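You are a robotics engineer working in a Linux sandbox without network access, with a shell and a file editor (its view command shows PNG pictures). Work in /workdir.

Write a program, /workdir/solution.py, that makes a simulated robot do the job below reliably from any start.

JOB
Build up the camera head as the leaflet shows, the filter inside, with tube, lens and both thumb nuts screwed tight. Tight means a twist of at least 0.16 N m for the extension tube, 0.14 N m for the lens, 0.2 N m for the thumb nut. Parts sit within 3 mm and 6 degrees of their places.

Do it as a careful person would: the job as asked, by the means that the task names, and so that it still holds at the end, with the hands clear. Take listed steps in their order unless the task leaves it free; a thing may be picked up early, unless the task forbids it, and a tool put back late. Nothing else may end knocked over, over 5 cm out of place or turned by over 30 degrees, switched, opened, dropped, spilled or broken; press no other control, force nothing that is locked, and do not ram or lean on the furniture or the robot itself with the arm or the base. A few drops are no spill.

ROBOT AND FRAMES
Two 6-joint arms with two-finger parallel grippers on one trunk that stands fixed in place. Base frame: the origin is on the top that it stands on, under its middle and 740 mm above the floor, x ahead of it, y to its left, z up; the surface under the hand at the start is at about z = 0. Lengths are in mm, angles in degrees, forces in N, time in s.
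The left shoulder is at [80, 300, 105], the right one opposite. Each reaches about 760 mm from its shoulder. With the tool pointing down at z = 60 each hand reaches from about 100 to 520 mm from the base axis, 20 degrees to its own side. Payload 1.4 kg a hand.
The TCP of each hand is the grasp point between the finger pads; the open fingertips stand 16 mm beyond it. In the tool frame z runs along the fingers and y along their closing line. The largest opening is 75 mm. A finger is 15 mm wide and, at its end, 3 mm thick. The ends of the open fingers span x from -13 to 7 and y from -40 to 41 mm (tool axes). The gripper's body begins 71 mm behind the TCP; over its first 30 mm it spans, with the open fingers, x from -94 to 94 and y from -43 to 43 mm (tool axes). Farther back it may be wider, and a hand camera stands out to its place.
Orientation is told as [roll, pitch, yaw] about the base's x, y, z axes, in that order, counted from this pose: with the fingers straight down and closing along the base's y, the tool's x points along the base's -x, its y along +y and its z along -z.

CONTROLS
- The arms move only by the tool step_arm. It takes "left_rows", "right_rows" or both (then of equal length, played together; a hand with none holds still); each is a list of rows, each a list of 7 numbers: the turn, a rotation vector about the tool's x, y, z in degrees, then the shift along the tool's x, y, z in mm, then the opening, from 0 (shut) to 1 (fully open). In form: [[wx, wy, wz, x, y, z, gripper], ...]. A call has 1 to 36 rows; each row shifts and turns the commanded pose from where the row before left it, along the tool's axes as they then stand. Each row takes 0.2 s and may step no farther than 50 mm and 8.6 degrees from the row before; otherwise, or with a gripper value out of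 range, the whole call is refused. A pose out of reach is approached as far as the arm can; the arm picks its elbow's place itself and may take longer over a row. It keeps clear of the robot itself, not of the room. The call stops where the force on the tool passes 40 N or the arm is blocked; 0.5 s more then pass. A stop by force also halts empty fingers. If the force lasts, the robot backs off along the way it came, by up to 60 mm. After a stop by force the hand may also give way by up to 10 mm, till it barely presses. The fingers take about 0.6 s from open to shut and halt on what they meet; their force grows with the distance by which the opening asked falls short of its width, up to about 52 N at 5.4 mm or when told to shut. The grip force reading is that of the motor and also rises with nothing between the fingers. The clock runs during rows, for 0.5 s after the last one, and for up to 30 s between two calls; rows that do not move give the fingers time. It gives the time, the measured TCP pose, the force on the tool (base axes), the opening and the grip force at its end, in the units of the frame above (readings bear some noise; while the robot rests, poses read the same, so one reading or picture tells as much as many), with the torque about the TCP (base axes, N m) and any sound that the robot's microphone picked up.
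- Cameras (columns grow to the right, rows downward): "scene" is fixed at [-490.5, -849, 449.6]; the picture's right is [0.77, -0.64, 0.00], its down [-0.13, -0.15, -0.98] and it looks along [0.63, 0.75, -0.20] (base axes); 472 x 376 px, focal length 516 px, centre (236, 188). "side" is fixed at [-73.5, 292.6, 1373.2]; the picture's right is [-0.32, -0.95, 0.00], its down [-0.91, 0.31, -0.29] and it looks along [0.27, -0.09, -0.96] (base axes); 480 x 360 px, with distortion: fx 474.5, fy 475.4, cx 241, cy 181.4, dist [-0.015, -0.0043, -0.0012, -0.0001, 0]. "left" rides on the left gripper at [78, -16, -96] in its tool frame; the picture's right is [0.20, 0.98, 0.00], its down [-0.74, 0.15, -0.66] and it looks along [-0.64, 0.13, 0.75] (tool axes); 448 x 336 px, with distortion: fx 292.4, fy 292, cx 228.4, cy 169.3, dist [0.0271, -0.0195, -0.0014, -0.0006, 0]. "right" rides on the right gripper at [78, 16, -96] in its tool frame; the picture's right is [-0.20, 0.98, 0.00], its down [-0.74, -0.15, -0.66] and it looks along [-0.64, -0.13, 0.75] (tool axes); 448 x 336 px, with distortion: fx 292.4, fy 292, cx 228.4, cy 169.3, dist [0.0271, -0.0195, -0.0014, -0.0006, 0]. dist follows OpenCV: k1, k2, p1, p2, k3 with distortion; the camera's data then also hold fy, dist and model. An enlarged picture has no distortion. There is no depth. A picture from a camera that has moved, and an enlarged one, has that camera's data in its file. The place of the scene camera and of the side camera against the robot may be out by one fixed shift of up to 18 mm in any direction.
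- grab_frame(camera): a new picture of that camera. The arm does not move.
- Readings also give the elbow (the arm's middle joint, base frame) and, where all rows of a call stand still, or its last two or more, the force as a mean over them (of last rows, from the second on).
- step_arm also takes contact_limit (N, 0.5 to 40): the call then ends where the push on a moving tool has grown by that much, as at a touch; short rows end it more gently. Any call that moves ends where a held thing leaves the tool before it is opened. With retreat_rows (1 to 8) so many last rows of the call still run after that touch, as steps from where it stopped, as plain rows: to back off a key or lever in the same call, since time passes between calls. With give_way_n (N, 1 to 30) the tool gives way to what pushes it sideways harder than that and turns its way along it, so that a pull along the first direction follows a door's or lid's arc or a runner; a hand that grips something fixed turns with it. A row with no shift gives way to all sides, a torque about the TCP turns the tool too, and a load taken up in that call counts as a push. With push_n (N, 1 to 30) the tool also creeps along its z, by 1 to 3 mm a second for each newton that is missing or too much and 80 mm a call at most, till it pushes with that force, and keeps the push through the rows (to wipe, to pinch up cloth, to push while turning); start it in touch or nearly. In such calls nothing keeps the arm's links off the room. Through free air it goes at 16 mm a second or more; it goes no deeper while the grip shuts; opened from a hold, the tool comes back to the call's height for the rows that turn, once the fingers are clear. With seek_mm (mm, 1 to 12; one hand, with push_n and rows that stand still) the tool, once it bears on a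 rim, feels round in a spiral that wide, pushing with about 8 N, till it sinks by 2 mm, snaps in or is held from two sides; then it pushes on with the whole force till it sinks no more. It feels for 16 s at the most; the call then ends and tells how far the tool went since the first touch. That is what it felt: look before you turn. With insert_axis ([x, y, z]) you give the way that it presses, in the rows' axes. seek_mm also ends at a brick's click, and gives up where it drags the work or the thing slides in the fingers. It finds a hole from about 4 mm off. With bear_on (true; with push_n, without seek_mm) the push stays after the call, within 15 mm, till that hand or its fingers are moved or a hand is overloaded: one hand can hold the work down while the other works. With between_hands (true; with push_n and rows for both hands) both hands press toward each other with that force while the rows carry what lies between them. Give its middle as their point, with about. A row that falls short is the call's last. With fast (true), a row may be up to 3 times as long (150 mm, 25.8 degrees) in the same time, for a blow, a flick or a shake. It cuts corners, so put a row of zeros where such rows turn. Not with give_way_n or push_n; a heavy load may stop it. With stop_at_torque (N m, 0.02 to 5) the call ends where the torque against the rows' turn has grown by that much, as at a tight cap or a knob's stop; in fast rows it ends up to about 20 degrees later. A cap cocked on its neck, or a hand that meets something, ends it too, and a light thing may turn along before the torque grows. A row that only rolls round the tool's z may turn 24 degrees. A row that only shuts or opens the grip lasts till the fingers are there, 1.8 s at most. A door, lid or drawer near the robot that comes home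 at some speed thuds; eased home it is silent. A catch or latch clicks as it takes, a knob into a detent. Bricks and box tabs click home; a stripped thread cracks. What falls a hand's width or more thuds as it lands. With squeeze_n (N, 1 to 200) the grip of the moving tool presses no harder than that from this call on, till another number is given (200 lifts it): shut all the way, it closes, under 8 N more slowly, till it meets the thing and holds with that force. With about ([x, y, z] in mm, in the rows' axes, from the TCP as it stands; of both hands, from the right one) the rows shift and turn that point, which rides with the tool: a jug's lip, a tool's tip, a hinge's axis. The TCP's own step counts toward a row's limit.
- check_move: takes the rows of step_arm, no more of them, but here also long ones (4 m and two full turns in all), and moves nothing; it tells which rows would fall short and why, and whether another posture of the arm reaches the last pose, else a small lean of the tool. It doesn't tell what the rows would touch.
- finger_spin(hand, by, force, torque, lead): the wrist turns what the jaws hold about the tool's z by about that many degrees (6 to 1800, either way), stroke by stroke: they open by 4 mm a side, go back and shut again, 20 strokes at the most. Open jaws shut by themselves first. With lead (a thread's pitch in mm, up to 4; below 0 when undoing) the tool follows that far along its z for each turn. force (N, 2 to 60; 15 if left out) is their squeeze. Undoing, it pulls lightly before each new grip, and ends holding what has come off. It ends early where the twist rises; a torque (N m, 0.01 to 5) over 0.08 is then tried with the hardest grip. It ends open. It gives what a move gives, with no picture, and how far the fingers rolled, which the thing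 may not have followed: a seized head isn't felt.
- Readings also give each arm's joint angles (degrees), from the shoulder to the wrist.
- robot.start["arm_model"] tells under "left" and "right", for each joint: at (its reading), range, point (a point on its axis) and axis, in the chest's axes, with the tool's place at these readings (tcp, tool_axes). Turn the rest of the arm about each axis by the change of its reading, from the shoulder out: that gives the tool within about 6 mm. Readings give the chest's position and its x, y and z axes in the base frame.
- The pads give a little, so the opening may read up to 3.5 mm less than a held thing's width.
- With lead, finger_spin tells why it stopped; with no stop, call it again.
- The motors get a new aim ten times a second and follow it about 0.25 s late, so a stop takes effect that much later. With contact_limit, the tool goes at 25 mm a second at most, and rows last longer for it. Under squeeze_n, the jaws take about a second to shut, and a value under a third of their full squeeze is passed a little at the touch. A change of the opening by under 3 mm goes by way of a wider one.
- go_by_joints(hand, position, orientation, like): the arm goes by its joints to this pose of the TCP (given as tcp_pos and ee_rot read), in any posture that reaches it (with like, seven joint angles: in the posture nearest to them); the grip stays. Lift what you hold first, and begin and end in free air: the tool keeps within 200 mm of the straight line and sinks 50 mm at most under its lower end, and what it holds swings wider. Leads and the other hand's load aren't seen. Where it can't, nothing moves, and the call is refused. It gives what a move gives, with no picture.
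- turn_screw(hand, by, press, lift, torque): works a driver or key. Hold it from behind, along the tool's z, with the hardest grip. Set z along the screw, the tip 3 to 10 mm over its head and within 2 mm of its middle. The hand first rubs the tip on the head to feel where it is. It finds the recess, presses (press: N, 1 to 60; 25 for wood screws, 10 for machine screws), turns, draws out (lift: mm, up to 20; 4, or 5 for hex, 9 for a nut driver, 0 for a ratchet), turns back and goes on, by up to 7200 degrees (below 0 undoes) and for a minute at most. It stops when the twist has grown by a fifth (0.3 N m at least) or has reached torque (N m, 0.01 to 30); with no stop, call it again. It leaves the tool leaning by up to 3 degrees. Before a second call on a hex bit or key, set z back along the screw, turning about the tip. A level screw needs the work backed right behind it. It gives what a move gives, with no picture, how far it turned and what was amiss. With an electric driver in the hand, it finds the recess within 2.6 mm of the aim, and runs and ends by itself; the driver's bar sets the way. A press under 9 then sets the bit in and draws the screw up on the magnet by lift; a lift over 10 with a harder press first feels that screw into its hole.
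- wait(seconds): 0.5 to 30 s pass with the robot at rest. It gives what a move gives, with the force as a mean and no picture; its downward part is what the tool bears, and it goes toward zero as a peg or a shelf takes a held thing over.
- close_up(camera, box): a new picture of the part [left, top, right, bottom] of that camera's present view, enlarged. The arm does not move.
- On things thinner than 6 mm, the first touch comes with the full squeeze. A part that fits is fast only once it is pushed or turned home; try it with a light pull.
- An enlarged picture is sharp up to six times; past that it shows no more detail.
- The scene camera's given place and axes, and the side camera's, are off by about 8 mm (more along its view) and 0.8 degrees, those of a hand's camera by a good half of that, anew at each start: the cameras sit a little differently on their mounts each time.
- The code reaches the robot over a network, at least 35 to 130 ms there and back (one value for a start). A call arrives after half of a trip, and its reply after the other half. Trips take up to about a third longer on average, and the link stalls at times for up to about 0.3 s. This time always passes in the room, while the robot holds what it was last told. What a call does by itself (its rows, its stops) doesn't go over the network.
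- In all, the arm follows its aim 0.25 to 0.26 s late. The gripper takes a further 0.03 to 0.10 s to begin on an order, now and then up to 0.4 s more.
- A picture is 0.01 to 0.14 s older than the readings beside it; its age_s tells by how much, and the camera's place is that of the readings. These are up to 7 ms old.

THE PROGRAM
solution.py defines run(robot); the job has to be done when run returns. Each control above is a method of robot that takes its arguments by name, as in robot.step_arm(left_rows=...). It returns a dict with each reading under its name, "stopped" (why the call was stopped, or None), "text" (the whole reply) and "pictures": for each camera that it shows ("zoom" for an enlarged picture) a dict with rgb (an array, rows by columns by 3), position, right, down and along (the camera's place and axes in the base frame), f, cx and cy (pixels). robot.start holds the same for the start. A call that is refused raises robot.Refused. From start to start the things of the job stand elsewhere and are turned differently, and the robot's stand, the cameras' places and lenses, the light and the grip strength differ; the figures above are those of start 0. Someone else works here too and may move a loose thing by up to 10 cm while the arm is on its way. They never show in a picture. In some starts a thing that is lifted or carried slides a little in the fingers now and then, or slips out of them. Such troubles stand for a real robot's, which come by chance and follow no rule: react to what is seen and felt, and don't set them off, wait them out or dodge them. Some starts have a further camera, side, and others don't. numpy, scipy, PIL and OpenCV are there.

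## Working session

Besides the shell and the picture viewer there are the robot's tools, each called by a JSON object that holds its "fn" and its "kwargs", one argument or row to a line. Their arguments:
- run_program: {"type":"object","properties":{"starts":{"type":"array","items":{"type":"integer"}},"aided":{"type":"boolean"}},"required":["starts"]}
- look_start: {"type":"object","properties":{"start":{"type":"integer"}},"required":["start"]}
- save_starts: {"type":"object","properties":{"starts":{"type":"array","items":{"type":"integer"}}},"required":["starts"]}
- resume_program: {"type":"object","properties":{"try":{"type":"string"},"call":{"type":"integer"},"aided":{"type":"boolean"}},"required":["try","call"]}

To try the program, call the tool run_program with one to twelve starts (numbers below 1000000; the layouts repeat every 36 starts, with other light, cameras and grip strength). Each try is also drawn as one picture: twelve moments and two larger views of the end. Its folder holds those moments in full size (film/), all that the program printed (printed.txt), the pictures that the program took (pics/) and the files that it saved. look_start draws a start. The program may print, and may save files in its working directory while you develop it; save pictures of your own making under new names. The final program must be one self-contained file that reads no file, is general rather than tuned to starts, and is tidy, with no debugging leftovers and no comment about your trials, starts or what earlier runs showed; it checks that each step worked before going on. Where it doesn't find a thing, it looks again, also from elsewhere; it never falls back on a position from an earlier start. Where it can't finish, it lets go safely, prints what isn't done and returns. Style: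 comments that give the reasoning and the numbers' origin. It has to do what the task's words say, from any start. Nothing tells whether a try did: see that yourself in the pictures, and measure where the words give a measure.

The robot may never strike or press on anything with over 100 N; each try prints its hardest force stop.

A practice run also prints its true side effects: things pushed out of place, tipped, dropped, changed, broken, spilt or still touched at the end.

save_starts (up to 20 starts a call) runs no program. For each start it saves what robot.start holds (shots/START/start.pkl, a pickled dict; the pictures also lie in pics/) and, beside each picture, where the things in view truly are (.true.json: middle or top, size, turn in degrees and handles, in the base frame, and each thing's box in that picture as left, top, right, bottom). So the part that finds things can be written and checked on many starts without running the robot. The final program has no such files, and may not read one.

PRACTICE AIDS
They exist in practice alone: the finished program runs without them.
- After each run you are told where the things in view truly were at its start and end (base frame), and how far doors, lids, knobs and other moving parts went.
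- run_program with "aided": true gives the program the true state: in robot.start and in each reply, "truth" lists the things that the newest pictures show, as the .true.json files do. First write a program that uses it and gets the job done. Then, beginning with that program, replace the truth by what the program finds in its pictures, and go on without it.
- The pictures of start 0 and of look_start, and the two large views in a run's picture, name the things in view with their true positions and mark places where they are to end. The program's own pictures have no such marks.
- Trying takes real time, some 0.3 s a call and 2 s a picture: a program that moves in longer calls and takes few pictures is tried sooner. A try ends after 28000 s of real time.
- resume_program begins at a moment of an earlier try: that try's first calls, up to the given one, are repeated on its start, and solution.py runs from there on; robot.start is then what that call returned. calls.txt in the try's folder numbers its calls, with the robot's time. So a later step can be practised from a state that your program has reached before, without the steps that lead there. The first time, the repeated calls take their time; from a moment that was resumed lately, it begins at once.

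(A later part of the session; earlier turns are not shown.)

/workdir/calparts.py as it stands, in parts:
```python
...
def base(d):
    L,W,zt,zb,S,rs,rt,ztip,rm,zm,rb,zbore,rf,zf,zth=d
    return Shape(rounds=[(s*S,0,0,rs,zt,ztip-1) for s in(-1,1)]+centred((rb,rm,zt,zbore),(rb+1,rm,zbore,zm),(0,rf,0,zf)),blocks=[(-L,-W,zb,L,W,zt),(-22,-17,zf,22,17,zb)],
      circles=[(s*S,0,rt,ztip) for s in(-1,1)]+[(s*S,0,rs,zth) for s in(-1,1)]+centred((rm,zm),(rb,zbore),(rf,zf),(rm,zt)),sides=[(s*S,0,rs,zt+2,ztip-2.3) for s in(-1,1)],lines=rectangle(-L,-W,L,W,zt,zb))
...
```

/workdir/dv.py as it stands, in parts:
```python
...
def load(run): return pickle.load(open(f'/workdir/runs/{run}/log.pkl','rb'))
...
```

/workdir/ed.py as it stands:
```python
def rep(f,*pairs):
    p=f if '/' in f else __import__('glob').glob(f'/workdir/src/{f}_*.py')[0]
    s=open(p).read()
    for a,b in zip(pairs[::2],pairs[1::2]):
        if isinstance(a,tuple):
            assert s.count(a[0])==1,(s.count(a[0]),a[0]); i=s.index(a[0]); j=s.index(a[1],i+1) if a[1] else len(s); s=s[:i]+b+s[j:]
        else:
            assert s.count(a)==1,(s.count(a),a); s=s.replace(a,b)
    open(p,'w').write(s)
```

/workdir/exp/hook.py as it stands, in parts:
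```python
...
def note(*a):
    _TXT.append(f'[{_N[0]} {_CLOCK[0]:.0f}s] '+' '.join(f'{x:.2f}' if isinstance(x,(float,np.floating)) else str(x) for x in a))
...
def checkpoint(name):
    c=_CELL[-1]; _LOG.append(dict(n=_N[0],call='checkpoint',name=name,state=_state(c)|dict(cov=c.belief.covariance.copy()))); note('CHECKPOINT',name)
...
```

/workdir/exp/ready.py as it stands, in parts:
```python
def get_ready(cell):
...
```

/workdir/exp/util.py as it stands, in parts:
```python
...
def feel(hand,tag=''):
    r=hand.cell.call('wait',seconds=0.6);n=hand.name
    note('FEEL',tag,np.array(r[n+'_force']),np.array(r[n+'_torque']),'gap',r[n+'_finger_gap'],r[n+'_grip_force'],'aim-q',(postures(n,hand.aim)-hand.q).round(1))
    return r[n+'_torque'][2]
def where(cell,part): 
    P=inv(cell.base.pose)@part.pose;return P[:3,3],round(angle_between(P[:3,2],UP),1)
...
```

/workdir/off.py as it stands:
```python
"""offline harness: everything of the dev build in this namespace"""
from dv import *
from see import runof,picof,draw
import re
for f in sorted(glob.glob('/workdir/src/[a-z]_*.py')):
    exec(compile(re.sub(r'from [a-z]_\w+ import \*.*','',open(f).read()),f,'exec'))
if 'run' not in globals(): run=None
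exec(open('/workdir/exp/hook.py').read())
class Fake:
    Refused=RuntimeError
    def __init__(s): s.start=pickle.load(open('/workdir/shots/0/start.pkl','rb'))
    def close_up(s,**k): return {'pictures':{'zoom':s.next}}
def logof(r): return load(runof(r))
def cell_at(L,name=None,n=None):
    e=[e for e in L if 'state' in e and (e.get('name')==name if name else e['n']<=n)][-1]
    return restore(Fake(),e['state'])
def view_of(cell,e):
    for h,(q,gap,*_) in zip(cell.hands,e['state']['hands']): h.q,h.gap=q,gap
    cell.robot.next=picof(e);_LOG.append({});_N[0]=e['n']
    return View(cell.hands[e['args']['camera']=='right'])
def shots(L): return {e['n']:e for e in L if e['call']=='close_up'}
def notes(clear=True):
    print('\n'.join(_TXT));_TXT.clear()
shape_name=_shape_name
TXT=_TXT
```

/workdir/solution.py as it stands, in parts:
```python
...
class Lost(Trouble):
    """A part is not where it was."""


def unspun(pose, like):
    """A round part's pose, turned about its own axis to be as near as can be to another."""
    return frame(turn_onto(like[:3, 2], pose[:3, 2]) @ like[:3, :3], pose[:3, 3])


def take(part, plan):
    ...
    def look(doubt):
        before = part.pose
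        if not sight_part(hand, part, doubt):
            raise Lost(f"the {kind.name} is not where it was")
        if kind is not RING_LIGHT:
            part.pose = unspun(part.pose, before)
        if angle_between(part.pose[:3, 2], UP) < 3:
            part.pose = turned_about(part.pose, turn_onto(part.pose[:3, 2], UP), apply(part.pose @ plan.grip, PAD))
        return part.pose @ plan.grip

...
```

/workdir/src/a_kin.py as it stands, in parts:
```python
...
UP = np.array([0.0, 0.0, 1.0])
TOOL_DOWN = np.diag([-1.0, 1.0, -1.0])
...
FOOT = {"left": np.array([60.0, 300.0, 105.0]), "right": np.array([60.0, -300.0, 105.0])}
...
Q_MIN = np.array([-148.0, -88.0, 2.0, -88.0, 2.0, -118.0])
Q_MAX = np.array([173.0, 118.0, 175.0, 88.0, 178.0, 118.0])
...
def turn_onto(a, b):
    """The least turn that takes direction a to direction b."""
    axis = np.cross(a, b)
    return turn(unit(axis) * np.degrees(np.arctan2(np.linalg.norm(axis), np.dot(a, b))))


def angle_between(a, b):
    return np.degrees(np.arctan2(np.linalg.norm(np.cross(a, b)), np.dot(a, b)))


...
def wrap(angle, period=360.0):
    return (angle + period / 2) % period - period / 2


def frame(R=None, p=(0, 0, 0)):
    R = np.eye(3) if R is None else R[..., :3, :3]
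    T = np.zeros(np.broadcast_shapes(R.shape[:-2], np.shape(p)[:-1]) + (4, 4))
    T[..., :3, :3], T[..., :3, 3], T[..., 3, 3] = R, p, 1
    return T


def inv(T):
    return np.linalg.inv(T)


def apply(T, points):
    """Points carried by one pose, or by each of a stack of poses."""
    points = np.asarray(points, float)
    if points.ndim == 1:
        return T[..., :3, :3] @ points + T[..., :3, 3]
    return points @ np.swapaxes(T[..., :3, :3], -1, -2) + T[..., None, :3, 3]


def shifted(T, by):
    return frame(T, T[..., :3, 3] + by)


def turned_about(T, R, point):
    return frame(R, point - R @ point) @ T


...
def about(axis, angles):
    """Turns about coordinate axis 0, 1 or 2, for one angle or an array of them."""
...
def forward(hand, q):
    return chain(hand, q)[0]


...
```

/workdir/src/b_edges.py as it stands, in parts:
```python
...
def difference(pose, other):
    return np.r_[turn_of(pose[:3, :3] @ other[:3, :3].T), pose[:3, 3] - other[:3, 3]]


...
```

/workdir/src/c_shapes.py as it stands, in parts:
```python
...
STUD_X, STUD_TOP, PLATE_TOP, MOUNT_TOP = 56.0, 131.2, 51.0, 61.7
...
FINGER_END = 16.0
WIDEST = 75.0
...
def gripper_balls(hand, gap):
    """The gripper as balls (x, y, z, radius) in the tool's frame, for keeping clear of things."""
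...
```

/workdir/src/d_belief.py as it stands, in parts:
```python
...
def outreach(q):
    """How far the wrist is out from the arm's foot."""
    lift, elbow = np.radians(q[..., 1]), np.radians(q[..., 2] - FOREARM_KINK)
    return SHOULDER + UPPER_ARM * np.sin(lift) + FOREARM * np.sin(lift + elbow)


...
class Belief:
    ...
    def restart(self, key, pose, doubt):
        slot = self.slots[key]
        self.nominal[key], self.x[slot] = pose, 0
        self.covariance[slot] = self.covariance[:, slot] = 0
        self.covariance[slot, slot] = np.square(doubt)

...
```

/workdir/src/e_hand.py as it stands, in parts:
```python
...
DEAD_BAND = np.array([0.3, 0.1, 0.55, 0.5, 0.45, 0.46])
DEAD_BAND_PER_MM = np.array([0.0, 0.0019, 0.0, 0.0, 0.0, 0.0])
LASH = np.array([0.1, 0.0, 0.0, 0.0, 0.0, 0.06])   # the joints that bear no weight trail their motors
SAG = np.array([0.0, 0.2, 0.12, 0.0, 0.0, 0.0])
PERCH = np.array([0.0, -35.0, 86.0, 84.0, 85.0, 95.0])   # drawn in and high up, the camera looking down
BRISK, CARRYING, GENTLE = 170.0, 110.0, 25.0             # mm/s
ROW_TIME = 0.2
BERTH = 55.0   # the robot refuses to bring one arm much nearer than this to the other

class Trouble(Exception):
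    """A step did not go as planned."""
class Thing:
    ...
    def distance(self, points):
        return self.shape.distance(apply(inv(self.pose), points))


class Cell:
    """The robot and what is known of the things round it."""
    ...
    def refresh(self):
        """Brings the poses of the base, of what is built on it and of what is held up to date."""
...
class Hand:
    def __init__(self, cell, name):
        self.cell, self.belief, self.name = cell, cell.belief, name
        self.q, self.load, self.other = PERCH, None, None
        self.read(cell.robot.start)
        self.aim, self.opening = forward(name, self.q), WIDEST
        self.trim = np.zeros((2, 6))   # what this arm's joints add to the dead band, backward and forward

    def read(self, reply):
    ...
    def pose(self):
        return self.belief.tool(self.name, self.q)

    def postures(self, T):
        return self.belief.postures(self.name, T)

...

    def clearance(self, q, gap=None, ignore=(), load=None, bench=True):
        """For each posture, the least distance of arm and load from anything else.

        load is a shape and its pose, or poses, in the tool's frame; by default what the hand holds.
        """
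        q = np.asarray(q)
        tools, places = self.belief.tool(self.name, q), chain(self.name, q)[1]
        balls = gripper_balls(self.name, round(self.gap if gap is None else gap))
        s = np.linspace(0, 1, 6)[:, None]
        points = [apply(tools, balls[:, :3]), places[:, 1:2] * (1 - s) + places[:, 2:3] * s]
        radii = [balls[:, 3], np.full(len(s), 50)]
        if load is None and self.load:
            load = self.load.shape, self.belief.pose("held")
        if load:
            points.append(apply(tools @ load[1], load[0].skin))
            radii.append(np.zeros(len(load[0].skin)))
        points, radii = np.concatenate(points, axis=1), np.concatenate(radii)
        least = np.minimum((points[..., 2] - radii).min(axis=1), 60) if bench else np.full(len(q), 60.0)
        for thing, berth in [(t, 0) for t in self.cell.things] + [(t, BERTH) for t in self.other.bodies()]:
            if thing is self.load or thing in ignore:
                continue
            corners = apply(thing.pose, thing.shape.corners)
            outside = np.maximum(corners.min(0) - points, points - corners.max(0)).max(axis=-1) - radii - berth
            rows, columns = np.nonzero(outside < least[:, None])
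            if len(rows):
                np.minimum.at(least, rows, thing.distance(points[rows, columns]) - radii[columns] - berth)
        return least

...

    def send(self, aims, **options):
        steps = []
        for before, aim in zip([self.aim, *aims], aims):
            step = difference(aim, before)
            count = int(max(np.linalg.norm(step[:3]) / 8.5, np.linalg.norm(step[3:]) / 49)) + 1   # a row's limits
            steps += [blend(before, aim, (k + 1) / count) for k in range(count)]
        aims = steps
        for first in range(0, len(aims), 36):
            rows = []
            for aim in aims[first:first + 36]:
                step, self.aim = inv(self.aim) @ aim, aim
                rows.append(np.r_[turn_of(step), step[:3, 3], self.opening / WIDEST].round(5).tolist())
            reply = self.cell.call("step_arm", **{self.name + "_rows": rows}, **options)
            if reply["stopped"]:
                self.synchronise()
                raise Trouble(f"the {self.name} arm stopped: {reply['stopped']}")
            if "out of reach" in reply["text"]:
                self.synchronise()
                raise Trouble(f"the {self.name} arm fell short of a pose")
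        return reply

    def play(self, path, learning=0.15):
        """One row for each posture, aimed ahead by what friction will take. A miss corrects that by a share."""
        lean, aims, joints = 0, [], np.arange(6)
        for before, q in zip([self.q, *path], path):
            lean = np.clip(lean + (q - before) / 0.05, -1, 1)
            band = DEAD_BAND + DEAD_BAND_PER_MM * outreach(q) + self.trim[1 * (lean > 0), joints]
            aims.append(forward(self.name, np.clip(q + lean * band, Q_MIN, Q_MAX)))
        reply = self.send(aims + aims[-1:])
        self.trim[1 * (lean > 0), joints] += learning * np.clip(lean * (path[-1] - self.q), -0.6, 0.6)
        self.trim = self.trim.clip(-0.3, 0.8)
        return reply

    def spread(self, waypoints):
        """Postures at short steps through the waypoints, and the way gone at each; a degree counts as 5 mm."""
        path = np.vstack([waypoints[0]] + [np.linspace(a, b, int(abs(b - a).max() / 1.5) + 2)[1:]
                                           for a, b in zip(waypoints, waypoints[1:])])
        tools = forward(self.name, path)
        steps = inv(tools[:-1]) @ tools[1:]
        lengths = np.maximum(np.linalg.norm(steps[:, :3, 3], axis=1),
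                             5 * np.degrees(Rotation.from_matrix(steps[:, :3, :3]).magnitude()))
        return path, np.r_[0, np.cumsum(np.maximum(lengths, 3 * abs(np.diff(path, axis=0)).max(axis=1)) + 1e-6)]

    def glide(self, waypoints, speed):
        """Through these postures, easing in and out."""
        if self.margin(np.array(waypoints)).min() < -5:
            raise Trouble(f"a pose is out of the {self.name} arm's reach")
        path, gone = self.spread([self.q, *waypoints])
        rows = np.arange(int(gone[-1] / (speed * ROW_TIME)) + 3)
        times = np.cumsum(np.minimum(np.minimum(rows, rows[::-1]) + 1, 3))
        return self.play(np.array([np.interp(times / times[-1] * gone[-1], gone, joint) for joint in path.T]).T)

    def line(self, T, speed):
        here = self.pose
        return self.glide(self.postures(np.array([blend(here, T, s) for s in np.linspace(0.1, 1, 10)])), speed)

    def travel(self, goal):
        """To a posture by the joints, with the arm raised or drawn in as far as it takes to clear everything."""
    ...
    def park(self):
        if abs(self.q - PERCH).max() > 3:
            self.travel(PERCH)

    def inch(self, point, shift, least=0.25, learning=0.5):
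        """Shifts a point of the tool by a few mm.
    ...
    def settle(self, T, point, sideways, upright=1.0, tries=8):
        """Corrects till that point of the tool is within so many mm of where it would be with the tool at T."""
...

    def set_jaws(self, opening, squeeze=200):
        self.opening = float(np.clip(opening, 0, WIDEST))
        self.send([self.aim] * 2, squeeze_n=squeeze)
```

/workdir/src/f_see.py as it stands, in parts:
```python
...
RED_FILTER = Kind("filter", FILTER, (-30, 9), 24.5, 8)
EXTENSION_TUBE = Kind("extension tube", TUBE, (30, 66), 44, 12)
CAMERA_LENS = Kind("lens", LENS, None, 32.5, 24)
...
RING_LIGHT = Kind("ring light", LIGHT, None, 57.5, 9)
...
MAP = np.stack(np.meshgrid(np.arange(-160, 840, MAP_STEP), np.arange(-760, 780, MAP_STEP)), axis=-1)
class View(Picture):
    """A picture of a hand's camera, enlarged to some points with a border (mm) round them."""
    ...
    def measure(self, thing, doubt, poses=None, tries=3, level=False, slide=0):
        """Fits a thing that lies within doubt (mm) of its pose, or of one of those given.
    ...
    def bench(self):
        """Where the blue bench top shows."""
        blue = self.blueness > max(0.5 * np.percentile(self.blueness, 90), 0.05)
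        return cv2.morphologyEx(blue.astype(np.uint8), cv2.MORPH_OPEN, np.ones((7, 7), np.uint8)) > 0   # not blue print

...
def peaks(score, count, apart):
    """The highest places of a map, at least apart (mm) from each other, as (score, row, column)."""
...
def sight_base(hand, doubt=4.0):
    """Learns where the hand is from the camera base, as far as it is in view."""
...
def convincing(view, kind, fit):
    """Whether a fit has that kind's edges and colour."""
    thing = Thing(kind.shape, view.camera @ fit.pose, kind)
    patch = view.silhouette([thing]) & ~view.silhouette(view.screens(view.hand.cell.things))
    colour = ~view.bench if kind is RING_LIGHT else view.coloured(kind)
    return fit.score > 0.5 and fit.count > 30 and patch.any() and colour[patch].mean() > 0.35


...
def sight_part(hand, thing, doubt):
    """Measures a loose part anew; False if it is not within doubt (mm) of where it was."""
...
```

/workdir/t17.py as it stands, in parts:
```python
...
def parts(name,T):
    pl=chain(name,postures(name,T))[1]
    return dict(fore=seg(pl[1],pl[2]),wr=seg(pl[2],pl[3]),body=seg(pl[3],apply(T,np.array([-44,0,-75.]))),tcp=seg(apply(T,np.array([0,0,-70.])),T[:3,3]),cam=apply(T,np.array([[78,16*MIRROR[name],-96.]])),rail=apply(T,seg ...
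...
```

```bash
cd /workdir && cat > src/g_plan.py <<'E'
from f_see import *  #DEV


# ----------------------------------------------------------------------------
# Choosing grips. A part is taken across its diameter. The tool may lean about
# the closing line, as the wrist can't hold it upright when it is high or far out.
# With a lean of 50 degrees or more, a part that lies can be set down standing.
# ----------------------------------------------------------------------------
PAD = np.array([0.5, 0.0, 12.0])   # middle of the pads just behind the fingertips, in the tool's frame
SPINS = np.arange(0, 360, 10)
LEANS = np.arange(-5, 41, 5)
HOVER = 45.0
LOOSE = 7.0   # by so much the jaws open to let go


@dataclass
class Seat:
    """Where a part goes. Heights are counted from there."""
    kind: Kind
    pose: np.ndarray     # in the camera base's frame
    entry: float = 0.0   # here the part first meets its rim or stud
    rest: float = 0.0    # this far it can be lowered in the fingers
    twist: float = 0.0   # N m that make it tight, if it is screwed


@dataclass
class Plan:
    hand: Hand
    seat: Seat
    grip: np.ndarray   # the tool in the part's frame
    opening: float
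    end: np.ndarray    # the tool's pose with the part seated
    worth: float


def grip(height, spin, lean):
    """The tool's pose in a part's frame, with the pads on its axis at that height."""
    R = about(2, spin) @ about(1, -np.asarray(lean)) @ TOOL_DOWN
    return frame(R, height * UP - R @ PAD)


def ease(hand, tools, lifts, gap, part):
    """How well the hand can stand round a part at these heights over each tool pose; below 0 if it can't.

    Clearance counts up to 12 mm, distance from the joint stops up to 15 degrees.
    """
    flat = tools.reshape(-1, 4, 4)
    q = np.array([hand.postures(shifted(flat, lift * UP)) for lift in lifts])
    margin = np.minimum(hand.margin(q), np.nan_to_num(q[..., 2]) - 22).min(axis=0)   # at 14 degrees the elbow is straight
    room, usable = np.full(len(flat), 12.0), margin > 2
    balls = gripper_balls(hand.name, round(gap))
    # Over the bench, the gripper needs more room the farther from its tips, for an error in its lean.
    usable &= (apply(flat, balls[:, :3])[..., 2] - balls[:, 3] - 0.04 * (FINGER_END - balls[:, 2])).min(axis=1) + min(lifts) > 0.5
    for at_lift in q:
        if usable.any():
            room[usable] = np.minimum(room[usable], hand.clearance(at_lift[usable], gap, [part], bench=False))
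            usable &= room > 1
    return np.where(usable, np.sqrt(room.clip(0, 12) / 12) + 0.5 * np.sqrt(margin.clip(0, 15) / 15), -9).reshape(tools.shape[:-2])


def plan_strokes(hand, part, seat):
    """The longest free stroke round a part on its thread: its worth, the lean, and the spins from start to end."""
    spins, kind, best = np.arange(0, 360, 4), part.kind, (0, None, None)
    tools = hand.cell.base.pose @ seat.pose @ grip(kind.grip_height, spins, LEANS[:, None])
    free = ease(hand, tools, (0, seat.rest + 1), kind.width + LOOSE, part) > 1.0
    way_in = ease(hand, tools, seat.rest + np.linspace(15, HOVER, 3), kind.width + LOOSE, part) > 0.7
    for lean, row, entries in zip(LEANS, free, way_in):
        for first in np.nonzero(row & ~np.roll(row, 1))[0]:
            count = np.argmin(np.roll(row, -first)) - 1
            middle, span = spins[first] + 2 * count, min(4 * count, 160)
            worth = span * (1 - 0.012 * abs(lean)) * np.roll(entries, -first)[count // 2]
            if worth > best[0]:
                best = worth, lean, middle + np.linspace(span / 2, -span / 2, 2 * int(span / 16) + 3)
    return best


def plan_move(hand, part, seats):
    """For each seat, the best way for that hand to bring the part there."""
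    kind = part.kind
    leans = LEANS if part.pose[2, 2] > 0.8 else np.arange(-180, 180, 5)
    grips = grip(kind.grip_height, SPINS, leans[:, None])
    openings = np.minimum(kind.width + np.array([16, LOOSE]), WIDEST)   # narrower where there's little room
    taking = np.array([ease(hand, part.pose @ grips, (0, 12, 26, HOVER), opening, part) - cost
                       for opening, cost in zip(openings, (0, 0.15))])
    plans = []
    for seat in seats:
        ends = hand.cell.base.pose @ seat.pose @ grips
        lifts = np.linspace(seat.rest + 3, seat.entry + 20, int(seat.entry / 25) + 2)
        putting = ease(hand, ends, lifts, kind.width + LOOSE, part) - 0.4 * np.arccos(np.minimum(-ends[..., 2, 2], 1).clip(-1))
        worth = taking.max(axis=0)[:, :, None] + putting[:, None, :]
        if kind is RING_LIGHT:   # it fits two ways round only, and is held best square to its arms
            worth -= 9 * ((SPINS[:, None] - SPINS) % 180 != 0) + 9 * (abs(wrap(SPINS, 180)) > 45) + 0.004 * abs(wrap(SPINS, 180))
        lean, take, put = np.unravel_index(worth.argmax(), worth.shape)
        plans.append(Plan(hand, seat, grips[lean, take], openings[taking[:, lean, take].argmax()], ends[lean, put], worth.max()))
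    return plans


def spare_places(cell, part, hands):
    """Places on the bench with room round them, and within easy reach of these hands."""
    points = np.stack([np.insert(MAP, 2, z, axis=-1) for z in (5, PLATE_TOP)])
    room = np.min([thing.distance(points).min(axis=0) for thing in cell.things if thing is not part], axis=0) - part.shape.reach
    strain = sum(((np.linalg.norm(MAP - FOOT[hand.name][:2], axis=-1) - 350) / 130) ** 2 for hand in hands)
    in_front = (MAP[..., 0] > 130) & (abs(MAP[..., 1]) < 400)
    score = np.where(in_front & (room > 20), np.minimum(room, 90) / 25 - strain, -9)
    return [np.r_[MAP[row, column], 0] for value, row, column in peaks(score, 3, 50) if value > -9]


def plan_next(cell, part, seat):
    """The next move toward the seat: right there if a hand can, else to a better place or pose on the bench."""
    def best(plans):
        return max(plans, key=lambda plan: plan.worth)

    plans = [plan_move(hand, part, [seat])[0] for hand in cell.hands]
    for hands in ([cell.hands] + [[hand] for hand in cell.hands]):
        if best(plans).worth > (2.0 if len(hands) > 1 else 0.5):
            break
        yaws = (0, 60, 120) if part.kind is RING_LIGHT else (0,)
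        poses = [frame(about(2, yaw), place) for place in spare_places(cell, part, hands) for yaw in yaws]
        stops = [Seat(part.kind, inv(cell.base.pose) @ pose) for pose in poses]
        for pose, *firsts in zip(poses, *(plan_move(hand, part, stops) for hand in hands)):
            first = best(firsts)
            if first.worth - 0.6 > max(best(plans).worth, 0):
                second = best(plan_move(hand, Thing(part.shape, pose, part.kind), [seat])[0] for hand in cell.hands)
                first.worth = min(first.worth, second.worth) - 0.6   # a second grip has to be worth its risk
                plans.append(first)
    note('plans', [(p.hand.name, round(p.worth, 2)) for p in plans])  #DEV
    if best(plans).worth < 0:
        raise Trouble(f"no hand can move the {part.kind.name}")
    return best(plans)
E
python3 - <<'E'
from ed import rep
rep('e',('''    def clearance(self, q''','''        q = np.asarray(q)'''),'''    def clearance(self, q, gap=None, ignore=(), bench=True):
        """For each posture, the least distance of arm and load from anything else."""
''',
('''        if load is None and self.load:''','''        points, radii = np.conc'''),'''        if self.load and self.load not in ignore:
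            points.append(apply(tools @ self.belief.pose("held"), self.load.shape.skin))
            radii.append(np.zeros(len(self.load.shape.skin)))
''',
'''self.aim, self.opening = forward(name, self.q), WIDEST''','''self.aim, self.opening, self.squeeze = forward(name, self.q), WIDEST, FIRM''',
'''BERTH = 55.0''','''FIRM = 25.0    # N of squeeze to carry a part
BERTH = 55.0''',
'''def send(self, aims, **options):''','def send(self, aims):',
'''rows}, **options)''','''rows}, squeeze_n=self.squeeze)''',
('''    def play(self''','''    def spread'''),'''    def play(self, path, learning=0.0, jaws_first=False):
        """One row for each posture, aimed ahead by what friction will take. A miss corrects that by a share."""
        lean, aims, joints = 0, [self.aim] * jaws_first, np.arange(6)
        for before, q in zip([self.q, *path], path):
            lean = np.clip(lean + (q - before) / 0.05, -1, 1)
            band = DEAD_BAND + DEAD_BAND_PER_MM * outreach(q) + self.trim[1 * (lean > 0), joints]
            aims.append(forward(self.name, np.clip(q + lean * band, Q_MIN, Q_MAX)))
        reply = self.send(aims + aims[-1:])
        self.trim[1 * (lean > 0), joints] += learning * np.clip(lean * (path[-1] - self.q), -0.5, 0.5)
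        self.trim = self.trim.clip(-0.3, 0.45)
        return reply

''',
'''for joint in path.T]).T)''','''for joint in path.T]).T, 0.15)''',
('''    def set_jaws''',None),'''    def set_jaws(self, opening, squeeze=FIRM):
        self.opening, self.squeeze = float(min(opening, WIDEST)), squeeze
        self.send([self.aim] * 2)
''',
'''SAG = np.array([0.0, 0.2, 0.12, 0.0, 0.0, 0.0])
''','')
E
cp src/h_work.py exp/h_work_old.py
cat > src/h_work.py <<'E'
from g_plan import *  #DEV


# ----------------------------------------------------------------------------
# Taking, carrying and fitting parts.
# ----------------------------------------------------------------------------
class Lost(Trouble):
    """A part is not where it was."""


def unspun(pose, like):
    """A round part's pose, turned about its own axis to be as near as can be to another."""
    return frame(turn_onto(like[:3, 2], pose[:3, 2]) @ like[:3, :3], pose[:3, 3])


def offset(part, seat, cell):
    """How far a part is from its seat, in the camera base's axes."""
    return (inv(cell.base.pose) @ part.pose)[:3, 3] - seat.pose[:3, 3]


def take(part, plan):
    hand, kind = plan.hand, part.kind

    def look(doubt):
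        before = part.pose
        if not sight_part(hand, part, doubt):
            raise Lost(f"the {kind.name} is not where it was")
        if kind is not RING_LIGHT:
            part.pose = unspun(part.pose, before)
        if angle_between(part.pose[:3, 2], UP) < 3:
            part.pose = turned_about(part.pose, turn_onto(part.pose[:3, 2], UP), apply(part.pose @ plan.grip, PAD))
        return part.pose @ plan.grip

    hand.other.park()
    hand.opening = WIDEST
    hand.travel(hand.postures(shifted(part.pose @ plan.grip, HOVER * UP)))
    tool = look(15)
    above = apply(part.pose, kind.shape.corners)[:, 2].max() + 10 - apply(tool, PAD)[2]
    hand.opening = plan.opening
    hand.line(shifted(tool, above * UP), 2 * GENTLE)
    tool = look(4)
    hand.settle(shifted(tool, above * UP), PAD, 1.5, 2.5)
    hand.line(shifted(tool, UP), GENTLE)
    tool = look(3)
    hand.settle(tool, PAD, 0.8, 0.8)
    hand.set_jaws(0)
    if abs(hand.gap + 1 - kind.width) > 3.5:
        raise Trouble(f"the jaws did not shut squarely on the {kind.name}")
    hand.load = part
    hand.belief.restart("held", inv(plan.grip), [2, 2, 2, 1.5, 1.5, 1.5])
    hand.line(shifted(tool, HOVER * UP), 2 * GENTLE)


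def sight_load(hand):
    """Learns how the load sits in the fingers. Between flat pads it can only slide along them and tip about the closing line."""
    part, belief = hand.load, hand.belief
    for doubt in (3, 10):
        view = View(hand, apply(part.pose, part.shape.corners), doubt + 2)
        tipped = [hand.pose @ turned_about(belief.pose("held"), about(1, tip), PAD) for tip in (0, -doubt, doubt)]
        fit = view.measure(part, doubt, tipped)
        if convincing(view, part.kind, fit):
            held = belief.pose((hand.name, "mount")) @ fit.pose
            if part.kind is not RING_LIGHT:
                held = unspun(held, belief.pose("held"))
            note('held moved', difference(held, belief.pose("held")))  #DEV
            belief.restart("held", held, [0] * 6)
            hand.cell.refresh()
            return
    raise Trouble(f"the {part.kind.name} does not show in the fingers")


def put(part, plan):
    """Carries a held part to its seat, lowers it there and lets go."""
    hand, seat, cell, belief = plan.hand, plan.seat, plan.hand.cell, plan.hand.belief

    def tool_at(lift):
        held, goal = belief.pose("held"), cell.base.pose @ seat.pose
        if part.kind is not RING_LIGHT:
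            goal = unspun(goal, plan.end @ held)
        elif goal[:3, 0] @ (plan.end @ held)[:3, 0] < 0:
            goal = goal @ frame(about(2, 180))
        return shifted(goal, lift * UP) @ inv(held)

    def underside():
        return belief.pose("held")[:3, 3]

    def height():
        return offset(part, seat, cell)[2]

    def line_up():
        for _ in range(4):
            hand.settle(tool_at(seat.entry + 2.5), underside(), 0.4)
            sight_base(hand)
            sight_load(hand)
            note('OFFER', offset(part, seat, cell) - seat.entry * UP, 'askew', difference(tool_at(0), hand.pose)[:3])  #DEV
            if np.hypot(*offset(part, seat, cell)[:2]) < 0.7 and height() < seat.entry + 4:
                break

    def lower():
        """The arm gives by about 1 mm a newton, so short steps are gentle. True once the part is down."""
        stalls = 0
        while stalls < 3 and height() > seat.rest - 0.5:
            before = height()
            if seat.rest + 7 < before < seat.entry - 3:
                hand.line(tool_at(max(before - min(seat.entry - before + 4, 20), seat.rest + 2)), GENTLE)
            else:
                hand.inch(underside(), -(3.5 + stalls) * UP, learning=0)
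            stalls = 0 if height() < before - 0.5 else stalls + 1
            note('LOWER', offset(part, seat, cell), cell.last[hand.name + '_force'])  #DEV
            if stalls and height() < seat.rest + 0.8:
                break
        return height() < seat.rest + 1.5

    hand.travel(hand.postures(tool_at(seat.entry + 20)))
    if seat.entry:
        sight_base(hand)
    sight_load(hand)
    for _ in range(4):
        hand.line(tool_at(seat.entry + 4), GENTLE)
        if seat.entry:
            line_up()
        checkpoint('offered ' + part.kind.name)  #DEV
        if lower():
            break
    else:
        raise Trouble(f"the {part.kind.name} does not go in")
    hand.play([hand.q])   # takes the push off
    hand.load = None
    hand.set_jaws(part.kind.width + LOOSE)


def withdraw(hand, lift=HOVER):
    """Straight up, as far as the wrist allows."""
    path = hand.postures(np.array([shifted(hand.pose, z * UP) for z in np.arange(4, lift + 1, 4)]))
    path = path[np.cumprod(hand.margin(path) > 0) > 0]
    if len(path):
        hand.glide(path, 2 * GENTLE)


def screw(cell, part, seat):
    kind = part.kind
    (worth, lean, spins), hand = max(((plan_strokes(hand, part, seat), hand) for hand in cell.hands), key=lambda item: item[0][0])
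    if not worth:
        raise Trouble(f"no hand has room to turn the {kind.name}")
    note('STROKES', hand.name, lean, spins[0], spins[-1])  #DEV

    def tools(spins, lift):
        return shifted(cell.base.pose @ seat.pose @ grip(kind.grip_height, spins, lean), np.multiply.outer(lift, UP))

    def look():
        if not sight_part(hand, part, 3):
            note('not seen')  #DEV
        return offset(part, seat, cell)[2]

    half = len(spins) // 2
    hand.other.park()
    hand.opening = kind.width + LOOSE
    hand.travel(hand.postures(tools(spins[half], seat.rest + HOVER)))
    sight_base(hand)
    height = look()
    hand.line(tools(spins[half], height), 2 * GENTLE)
    sight_base(hand)
    back, squeeze = spins[half::-1], 1.3e3 * seat.twist / kind.width
    for count in range(60):
        hand.play(hand.postures(tools(back, height)), jaws_first=True)
        hand.opening, hand.squeeze = 0, squeeze
        reply = hand.play(hand.postures(tools(spins[1:], height - 0.7)), jaws_first=True)
        lever = hand.pose[:3, 3] - part.pose[:3, 3]
        twist = reply[hand.name + "_torque"][2] + np.cross(lever, reply[hand.name + "_force"])[2] / 1000
        note('STROKE', count, 'twist', twist, 'gap', hand.gap, reply[hand.name + '_grip_force'], 'miss', difference(hand.pose, tools(spins[-1], height))[2:])  #DEV
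        hand.opening, hand.squeeze, back = kind.width + LOOSE, FIRM, spins[::-1]
        if count % 2 or twist > seat.twist + 0.1:
            hand.set_jaws(hand.opening)
            height = look()
            note('HEIGHT', offset(part, seat, cell))  #DEV
        if twist > seat.twist + 0.1:
            break
    checkpoint('tight ' + kind.name)  #DEV
    hand.play(hand.postures(tools(spins[:half - 1:-1], height)))
    withdraw(hand)
E
python3 - <<'E'
from ed import rep
rep('e','''        self.refresh()
        return reply''','''        self.last = reply if "clock" in reply and control != "close_up" else self.last  #DEV
        self.refresh()
        return reply''','''        self.base = None
''','''        self.base = None
        self.last = robot.start  #DEV
''')
E
cat > exp/e11.py <<'E'
def seats():
    def seat(kind,x,z,entry,rest,twist=0): return Seat(kind,frame(p=(x,0,z)),entry-z,rest-z,twist)
    return [seat(RED_FILTER,0,54.8,61.7,58,0),seat(EXTENSION_TUBE,0,55.7,61.7,58.2,0.16),seat(CAMERA_LENS,0,68,72.7,70.5,0.14)]
def run(robot):
    cell=Cell(robot);survey=get_ready(cell)
    for seat in seats():
        part=next(t for t in cell.things if t.kind is seat.kind and t.on_base is None)
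        for _ in range(3):
            plan=plan_next(cell,part,seat);hand=plan.hand
            note('PLAN',seat.kind.name,hand.name,plan.seat is seat,'lean',180-angle_between(plan.grip[:3,2],UP),hand.postures(part.pose@plan.grip).round(),hand.postures(plan.end).round())
            take(part,plan);put(part,plan)
            sight_part(hand,part,6);note('PUT',offset(part,plan.seat,cell),angle_between(part.pose[:3,2],UP))
            withdraw(hand)
            if plan.seat is seat: break
            hand.park()
        checkpoint('set '+seat.kind.name)
        if seat.twist: screw(cell,part,seat)
        part.on_base=inv(cell.base.pose)@part.pose
        for h in cell.hands: h.park()
        checkpoint('done '+seat.kind.name)
E
cat > t22.py <<'E'
from off import *
exec(open('exp/e11.py').read())
for r in ('014_start2','014_start9','014_start0'):
    cell=cell_at(logof(r),'found')
    for seat in seats():
        part=next(t for t in cell.things if t.kind is seat.kind);t=time.time()
        p=plan_next(cell,part,seat);print(r,seat.kind.name,p.hand.name,p.seat is seat,p.worth,p.end[:3,3],time.time()-t);notes()
        if seat.twist:
            t=time.time();print([(w,l,s is not None and (s[0],s[-1])) for w,l,s in (plan_strokes(h,part,seat) for h in cell.hands)],time.time()-t)
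E
python3 t22.py
```

```text
014_start2 filter right True 2.1339610097366557 [370.43 -40.76  74.71] 0.616417646408081
[0 0s] plans [('left', np.float64(-8.17)), ('right', np.float64(2.13))]
014_start2 extension tube right True 2.8678356448174416 [371.56 -43.07  79.6 ] 0.8264894485473633
[0 0s] plans [('left', np.float64(2.03)), ('right', np.float64(2.87))]
[(np.float64(50.4), np.int64(25), (np.float64(216.0), np.float64(144.0))), (np.float64(50.4), np.int64(25), (np.float64(396.0), np.float64(324.0)))] 1.3499610424041748
014_start2 lens left True 2.860373694616759 [371.06 -37.94 103.45] 0.836092472076416
[0 0s] plans [('left', np.float64(2.86)), ('right', np.float64(-7.6))]
[(np.float64(112.48), np.int64(20), (np.float64(296.0), np.float64(148.0))), (np.float64(140.8), np.int64(10), (np.float64(388.0), np.float64(228.0)))] 1.214374303817749
014_start9 filter left True 2.3343304821355972 [378.8  -37.02  74.52] 1.000990629196167
[0 0s] plans [('left', np.float64(2.33)), ('right', np.float64(2.15))]
014_start9 extension tube right True 2.8489043607739246 [380.49 -41.24  79.42] 1.571829080581665
[0 0s] plans [('left', np.float64(2.81)), ('right', np.float64(2.85))]
[(np.float64(47.599999999999994), np.int64(25), (np.float64(216.0), np.float64(148.0))), (np.float64(47.599999999999994), np.int64(25), (np.float64(392.0), np.float64(324.0)))] 1.1522581577301025
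014_start9 lens left True 2.790564167481876 [375.42 -39.79 102.64] 0.6198997497558594
[0 0s] plans [('left', np.float64(2.79)), ('right', np.float64(2.72))]
[(np.float64(106.4), np.int64(20), (np.float64(292.0), np.float64(152.0))), (np.float64(131.20000000000002), np.int64(15), (np.float64(388.0), np.float64(228.0)))] 1.0172455310821533
014_start0 filter left True 2.472571638214811 [373.58 111.52  74.8 ] 0.6735427379608154
[0 0s] plans [('left', np.float64(2.47)), ('right', np.float64(-8.29))]
014_start0 extension tube left True 2.931266336535038 [373.54 112.55  79.7 ] 0.9234111309051514
[0 0s] plans [('left', np.float64(2.93)), ('right', np.float64(2.64))]
[(np.float64(50.4), np.int64(25), (np.float64(216.0), np.float64(144.0))), (np.float64(36.4), np.int64(25), (np.float64(376.0), np.float64(324.0)))] 1.3167142868041992
014_start0 lens left True 2.930186877507164 [373.06 113.49 103.9 ] 0.7717077732086182
[0 0s] plans [('left', np.float64(2.93)), ('right', np.float64(-7.67))]
[(np.float64(150.39999999999998), np.int64(5), (np.float64(316.0), np.float64(156.0))), (np.float64(71.68), np.int64(30), (np.float64(376.0), np.float64(264.0)))] 1.2553009986877441
```

```bash
cd /workdir && python3 build.py exp/ready.py exp/e11.py
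```

```text
1578 lines
```

{"fn": "run_program", "kwargs": {
  "starts": [2,9,0]
}}

```text
start 2: the program ran to its end; ended at 248 s after 140 calls; force stops 0; side effects: ch filter is still touched; picture: runs/017_start2/film.png
truly, at the start (base frame, mm): red filter middle [347.0, -135.0, 5.0], turned 41.0 degrees; ring light middle [207.0, -416.0, 8.0], turned -51.0 degrees; spacer middle [413.0, 107.0, 34.0], turned 140.0 degrees; spacer middle [260.0, -8.0, 28.0], turned -13.0 degrees; extension tube middle [430.0, -145.0, 9.0], turned -80.0 degrees; lens middle [491.0, 257.0, 19.0], turned -115.0 degrees; thumb nut middle [207.0, 102.0, 8.0], turned -70.0 degrees; thumb nut middle [213.0, -374.0, 8.0], turned -150.0 degrees; light rest middle [410.0, -270.0, 6.0], turned -90.0 degrees; optics board middle [370.0, 170.0, 11.0], turned -90.0 degrees; box of nitrile gloves middle [690.0, 480.0, 33.0], turned -86.0 degrees; leaflet middle [667.0, 11.0, 133.0], turned -95.0 degrees
truly, at the end (base frame, mm): red filter middle [371.0, -50.0, 67.0], turned -89.0 degrees; ring light middle [207.0, -416.0, 8.0], turned -51.0 degrees; spacer middle [413.0, 107.0, 34.0], turned 140.0 degrees; spacer middle [260.0, -8.0, 28.0], turned -13.0 degrees; extension tube middle [430.0, -145.0, 9.0], turned -80.0 degrees; lens middle [491.0, 257.0, 19.0], turned -115.0 degrees; thumb nut middle [207.0, 102.0, 8.0], turned -70.0 degrees; thumb nut middle [213.0, -374.0, 8.0], turned -150.0 degrees; optics board middle [370.0, 170.0, 11.0], turned -90.0 degrees; light rest middle [410.0, -270.0, 6.0], turned -90.0 degrees; leaflet middle [667.0, 11.0, 133.0], turned -95.0 degrees
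Traceback (most recent call last):
  File "solution.py", line 1575, in run
    try: _run(_Rec(robot))
         ~~~~^^^^^^^^^^^^^
  File "solution.py", line 1504, in run
    take(part,plan);put(part,plan)
                    ~~~^^^^^^^^^^^
  File "solution.py", line 1407, in put
    raise Trouble(f"the {part.kind.name} does not go in")
<run_path>.Trouble: the filter does not go in

[140 248s] end real 152.00 cpu 19.22

start 9: the program ran to its end; ended at 469 s after 241 calls; force stops 0; side effects: none; picture: runs/017_start9/film.png
truly, at the start (base frame, mm): red filter middle [158.0, 148.0, 5.0], turned -63.0 degrees; ring light middle [231.0, -230.0, 8.0], turned -19.0 degrees; spacer middle [509.0, 84.0, 28.0], turned 20.0 degrees; spacer middle [358.0, 344.0, 28.0], turned 38.0 degrees; extension tube middle [208.0, 11.0, 9.0], turned -82.0 degrees; lens middle [339.0, 39.0, 19.0], turned -9.0 degrees; thumb nut middle [479.0, -112.0, 8.0], turned -42.0 degrees; thumb nut middle [278.0, -14.0, 8.0], turned -157.0 degrees; light rest middle [410.0, -270.0, 6.0], turned -90.0 degrees; optics board middle [370.0, 170.0, 11.0], turned -90.0 degrees; leaflet middle [646.0, -61.0, 133.0], turned -94.0 degrees; box of nitrile gloves middle [690.0, 480.0, 33.0], turned -86.0 degrees
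truly, at the end (base frame, mm): red filter middle [370.0, -50.0, 59.0], turned -98.0 degrees; ring light middle [231.0, -230.0, 8.0], turned -19.0 degrees; spacer middle [509.0, 84.0, 28.0], turned 20.0 degrees; spacer middle [358.0, 344.0, 28.0], turned 38.0 degrees; extension tube middle [370.0, -50.0, 65.0], turned -4.0 degrees; lens middle [339.0, 39.0, 19.0], turned -9.0 degrees; thumb nut middle [479.0, -112.0, 8.0], turned -42.0 degrees; thumb nut middle [278.0, -14.0, 8.0], turned -157.0 degrees; light rest middle [410.0, -270.0, 6.0], turned -90.0 degrees; optics board middle [370.0, 170.0, 11.0], turned -90.0 degrees; leaflet middle [646.0, -61.0, 133.0], turned -94.0 degrees
Traceback (most recent call last):
  File "solution.py", line 1575, in run
    try: _run(_Rec(robot))
         ~~~~^^^^^^^^^^^^^
  File "solution.py", line 1510, in run
    if seat.twist: screw(cell,part,seat)
                   ~~~~~^^^^^^^^^^^^^^^^
  File "solution.py", line 1454, in screw
    hand.set_jaws(hand.opening)
    ~~~~~~~~~~~~~^^^^^^^^^^^^^^
  File "solution.py", line 803, in set_jaws
    self.send([self.aim] * 2)
    ~~~~~~~~~^^^^^^^^^^^^^^^^
  File "solution.py", line 714, in send
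    raise Trouble(f"the {self.name} arm fell short of a pose")
<run_path>.Trouble: the right arm fell short of a pose

[241 469s] end real 306.27 cpu 28.17

start 0: the program ran to its end; ended at 238 s after 121 calls; force stops 0; side effects: none; picture: runs/017_start0/film.png
truly, at the start (base frame, mm): red filter middle [424.0, 453.0, 5.0], turned 92.0 degrees; ring light middle [384.0, -29.0, 8.0], turned 4.0 degrees; spacer middle [386.0, 175.0, 28.0], turned -169.0 degrees; spacer middle [289.0, 167.0, 28.0], turned -17.0 degrees; extension tube middle [182.0, 167.0, 9.0], turned -65.0 degrees; lens middle [492.0, 167.0, 19.0], turned 1.0 degrees; thumb nut middle [233.0, 32.0, 8.0], turned 79.0 degrees; thumb nut middle [300.0, 58.0, 8.0], turned 128.0 degrees; optics board middle [370.0, 320.0, 11.0], turned -90.0 degrees; light rest middle [361.0, -108.0, 6.0], turned -120.0 degrees; leaflet middle [646.0, 62.0, 133.0], turned -97.0 degrees
truly, at the end (base frame, mm): red filter middle [370.0, 100.0, 59.0], turned -70.0 degrees; ring light middle [384.0, -29.0, 8.0], turned 4.0 degrees; spacer middle [386.0, 175.0, 28.0], turned -169.0 degrees; spacer middle [289.0, 167.0, 28.0], turned -17.0 degrees; extension tube middle [178.0, 108.0, 9.0], turned -61.0 degrees; lens middle [492.0, 167.0, 19.0], turned 1.0 degrees; thumb nut middle [233.0, 32.0, 8.0], turned 79.0 degrees; thumb nut middle [300.0, 58.0, 8.0], turned 128.0 degrees; optics board middle [370.0, 320.0, 11.0], turned -90.0 degrees; light rest middle [361.0, -108.0, 6.0], turned -120.0 degrees
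Traceback (most recent call last):
  File "solution.py", line 1575, in run
    try: _run(_Rec(robot))
         ~~~~^^^^^^^^^^^^^
  File "solution.py", line 1504, in run
    take(part,plan);put(part,plan)
    ~~~~^^^^^^^^^^^
  File "solution.py", line 1318, in take
    tool = look(15)
  File "solution.py", line 1308, in look
    raise Lost(f"the {kind.name} is not where it was")
<run_path>.Lost: the extension tube is not where it was

[121 238s] end real 139.59 cpu 19.33
```

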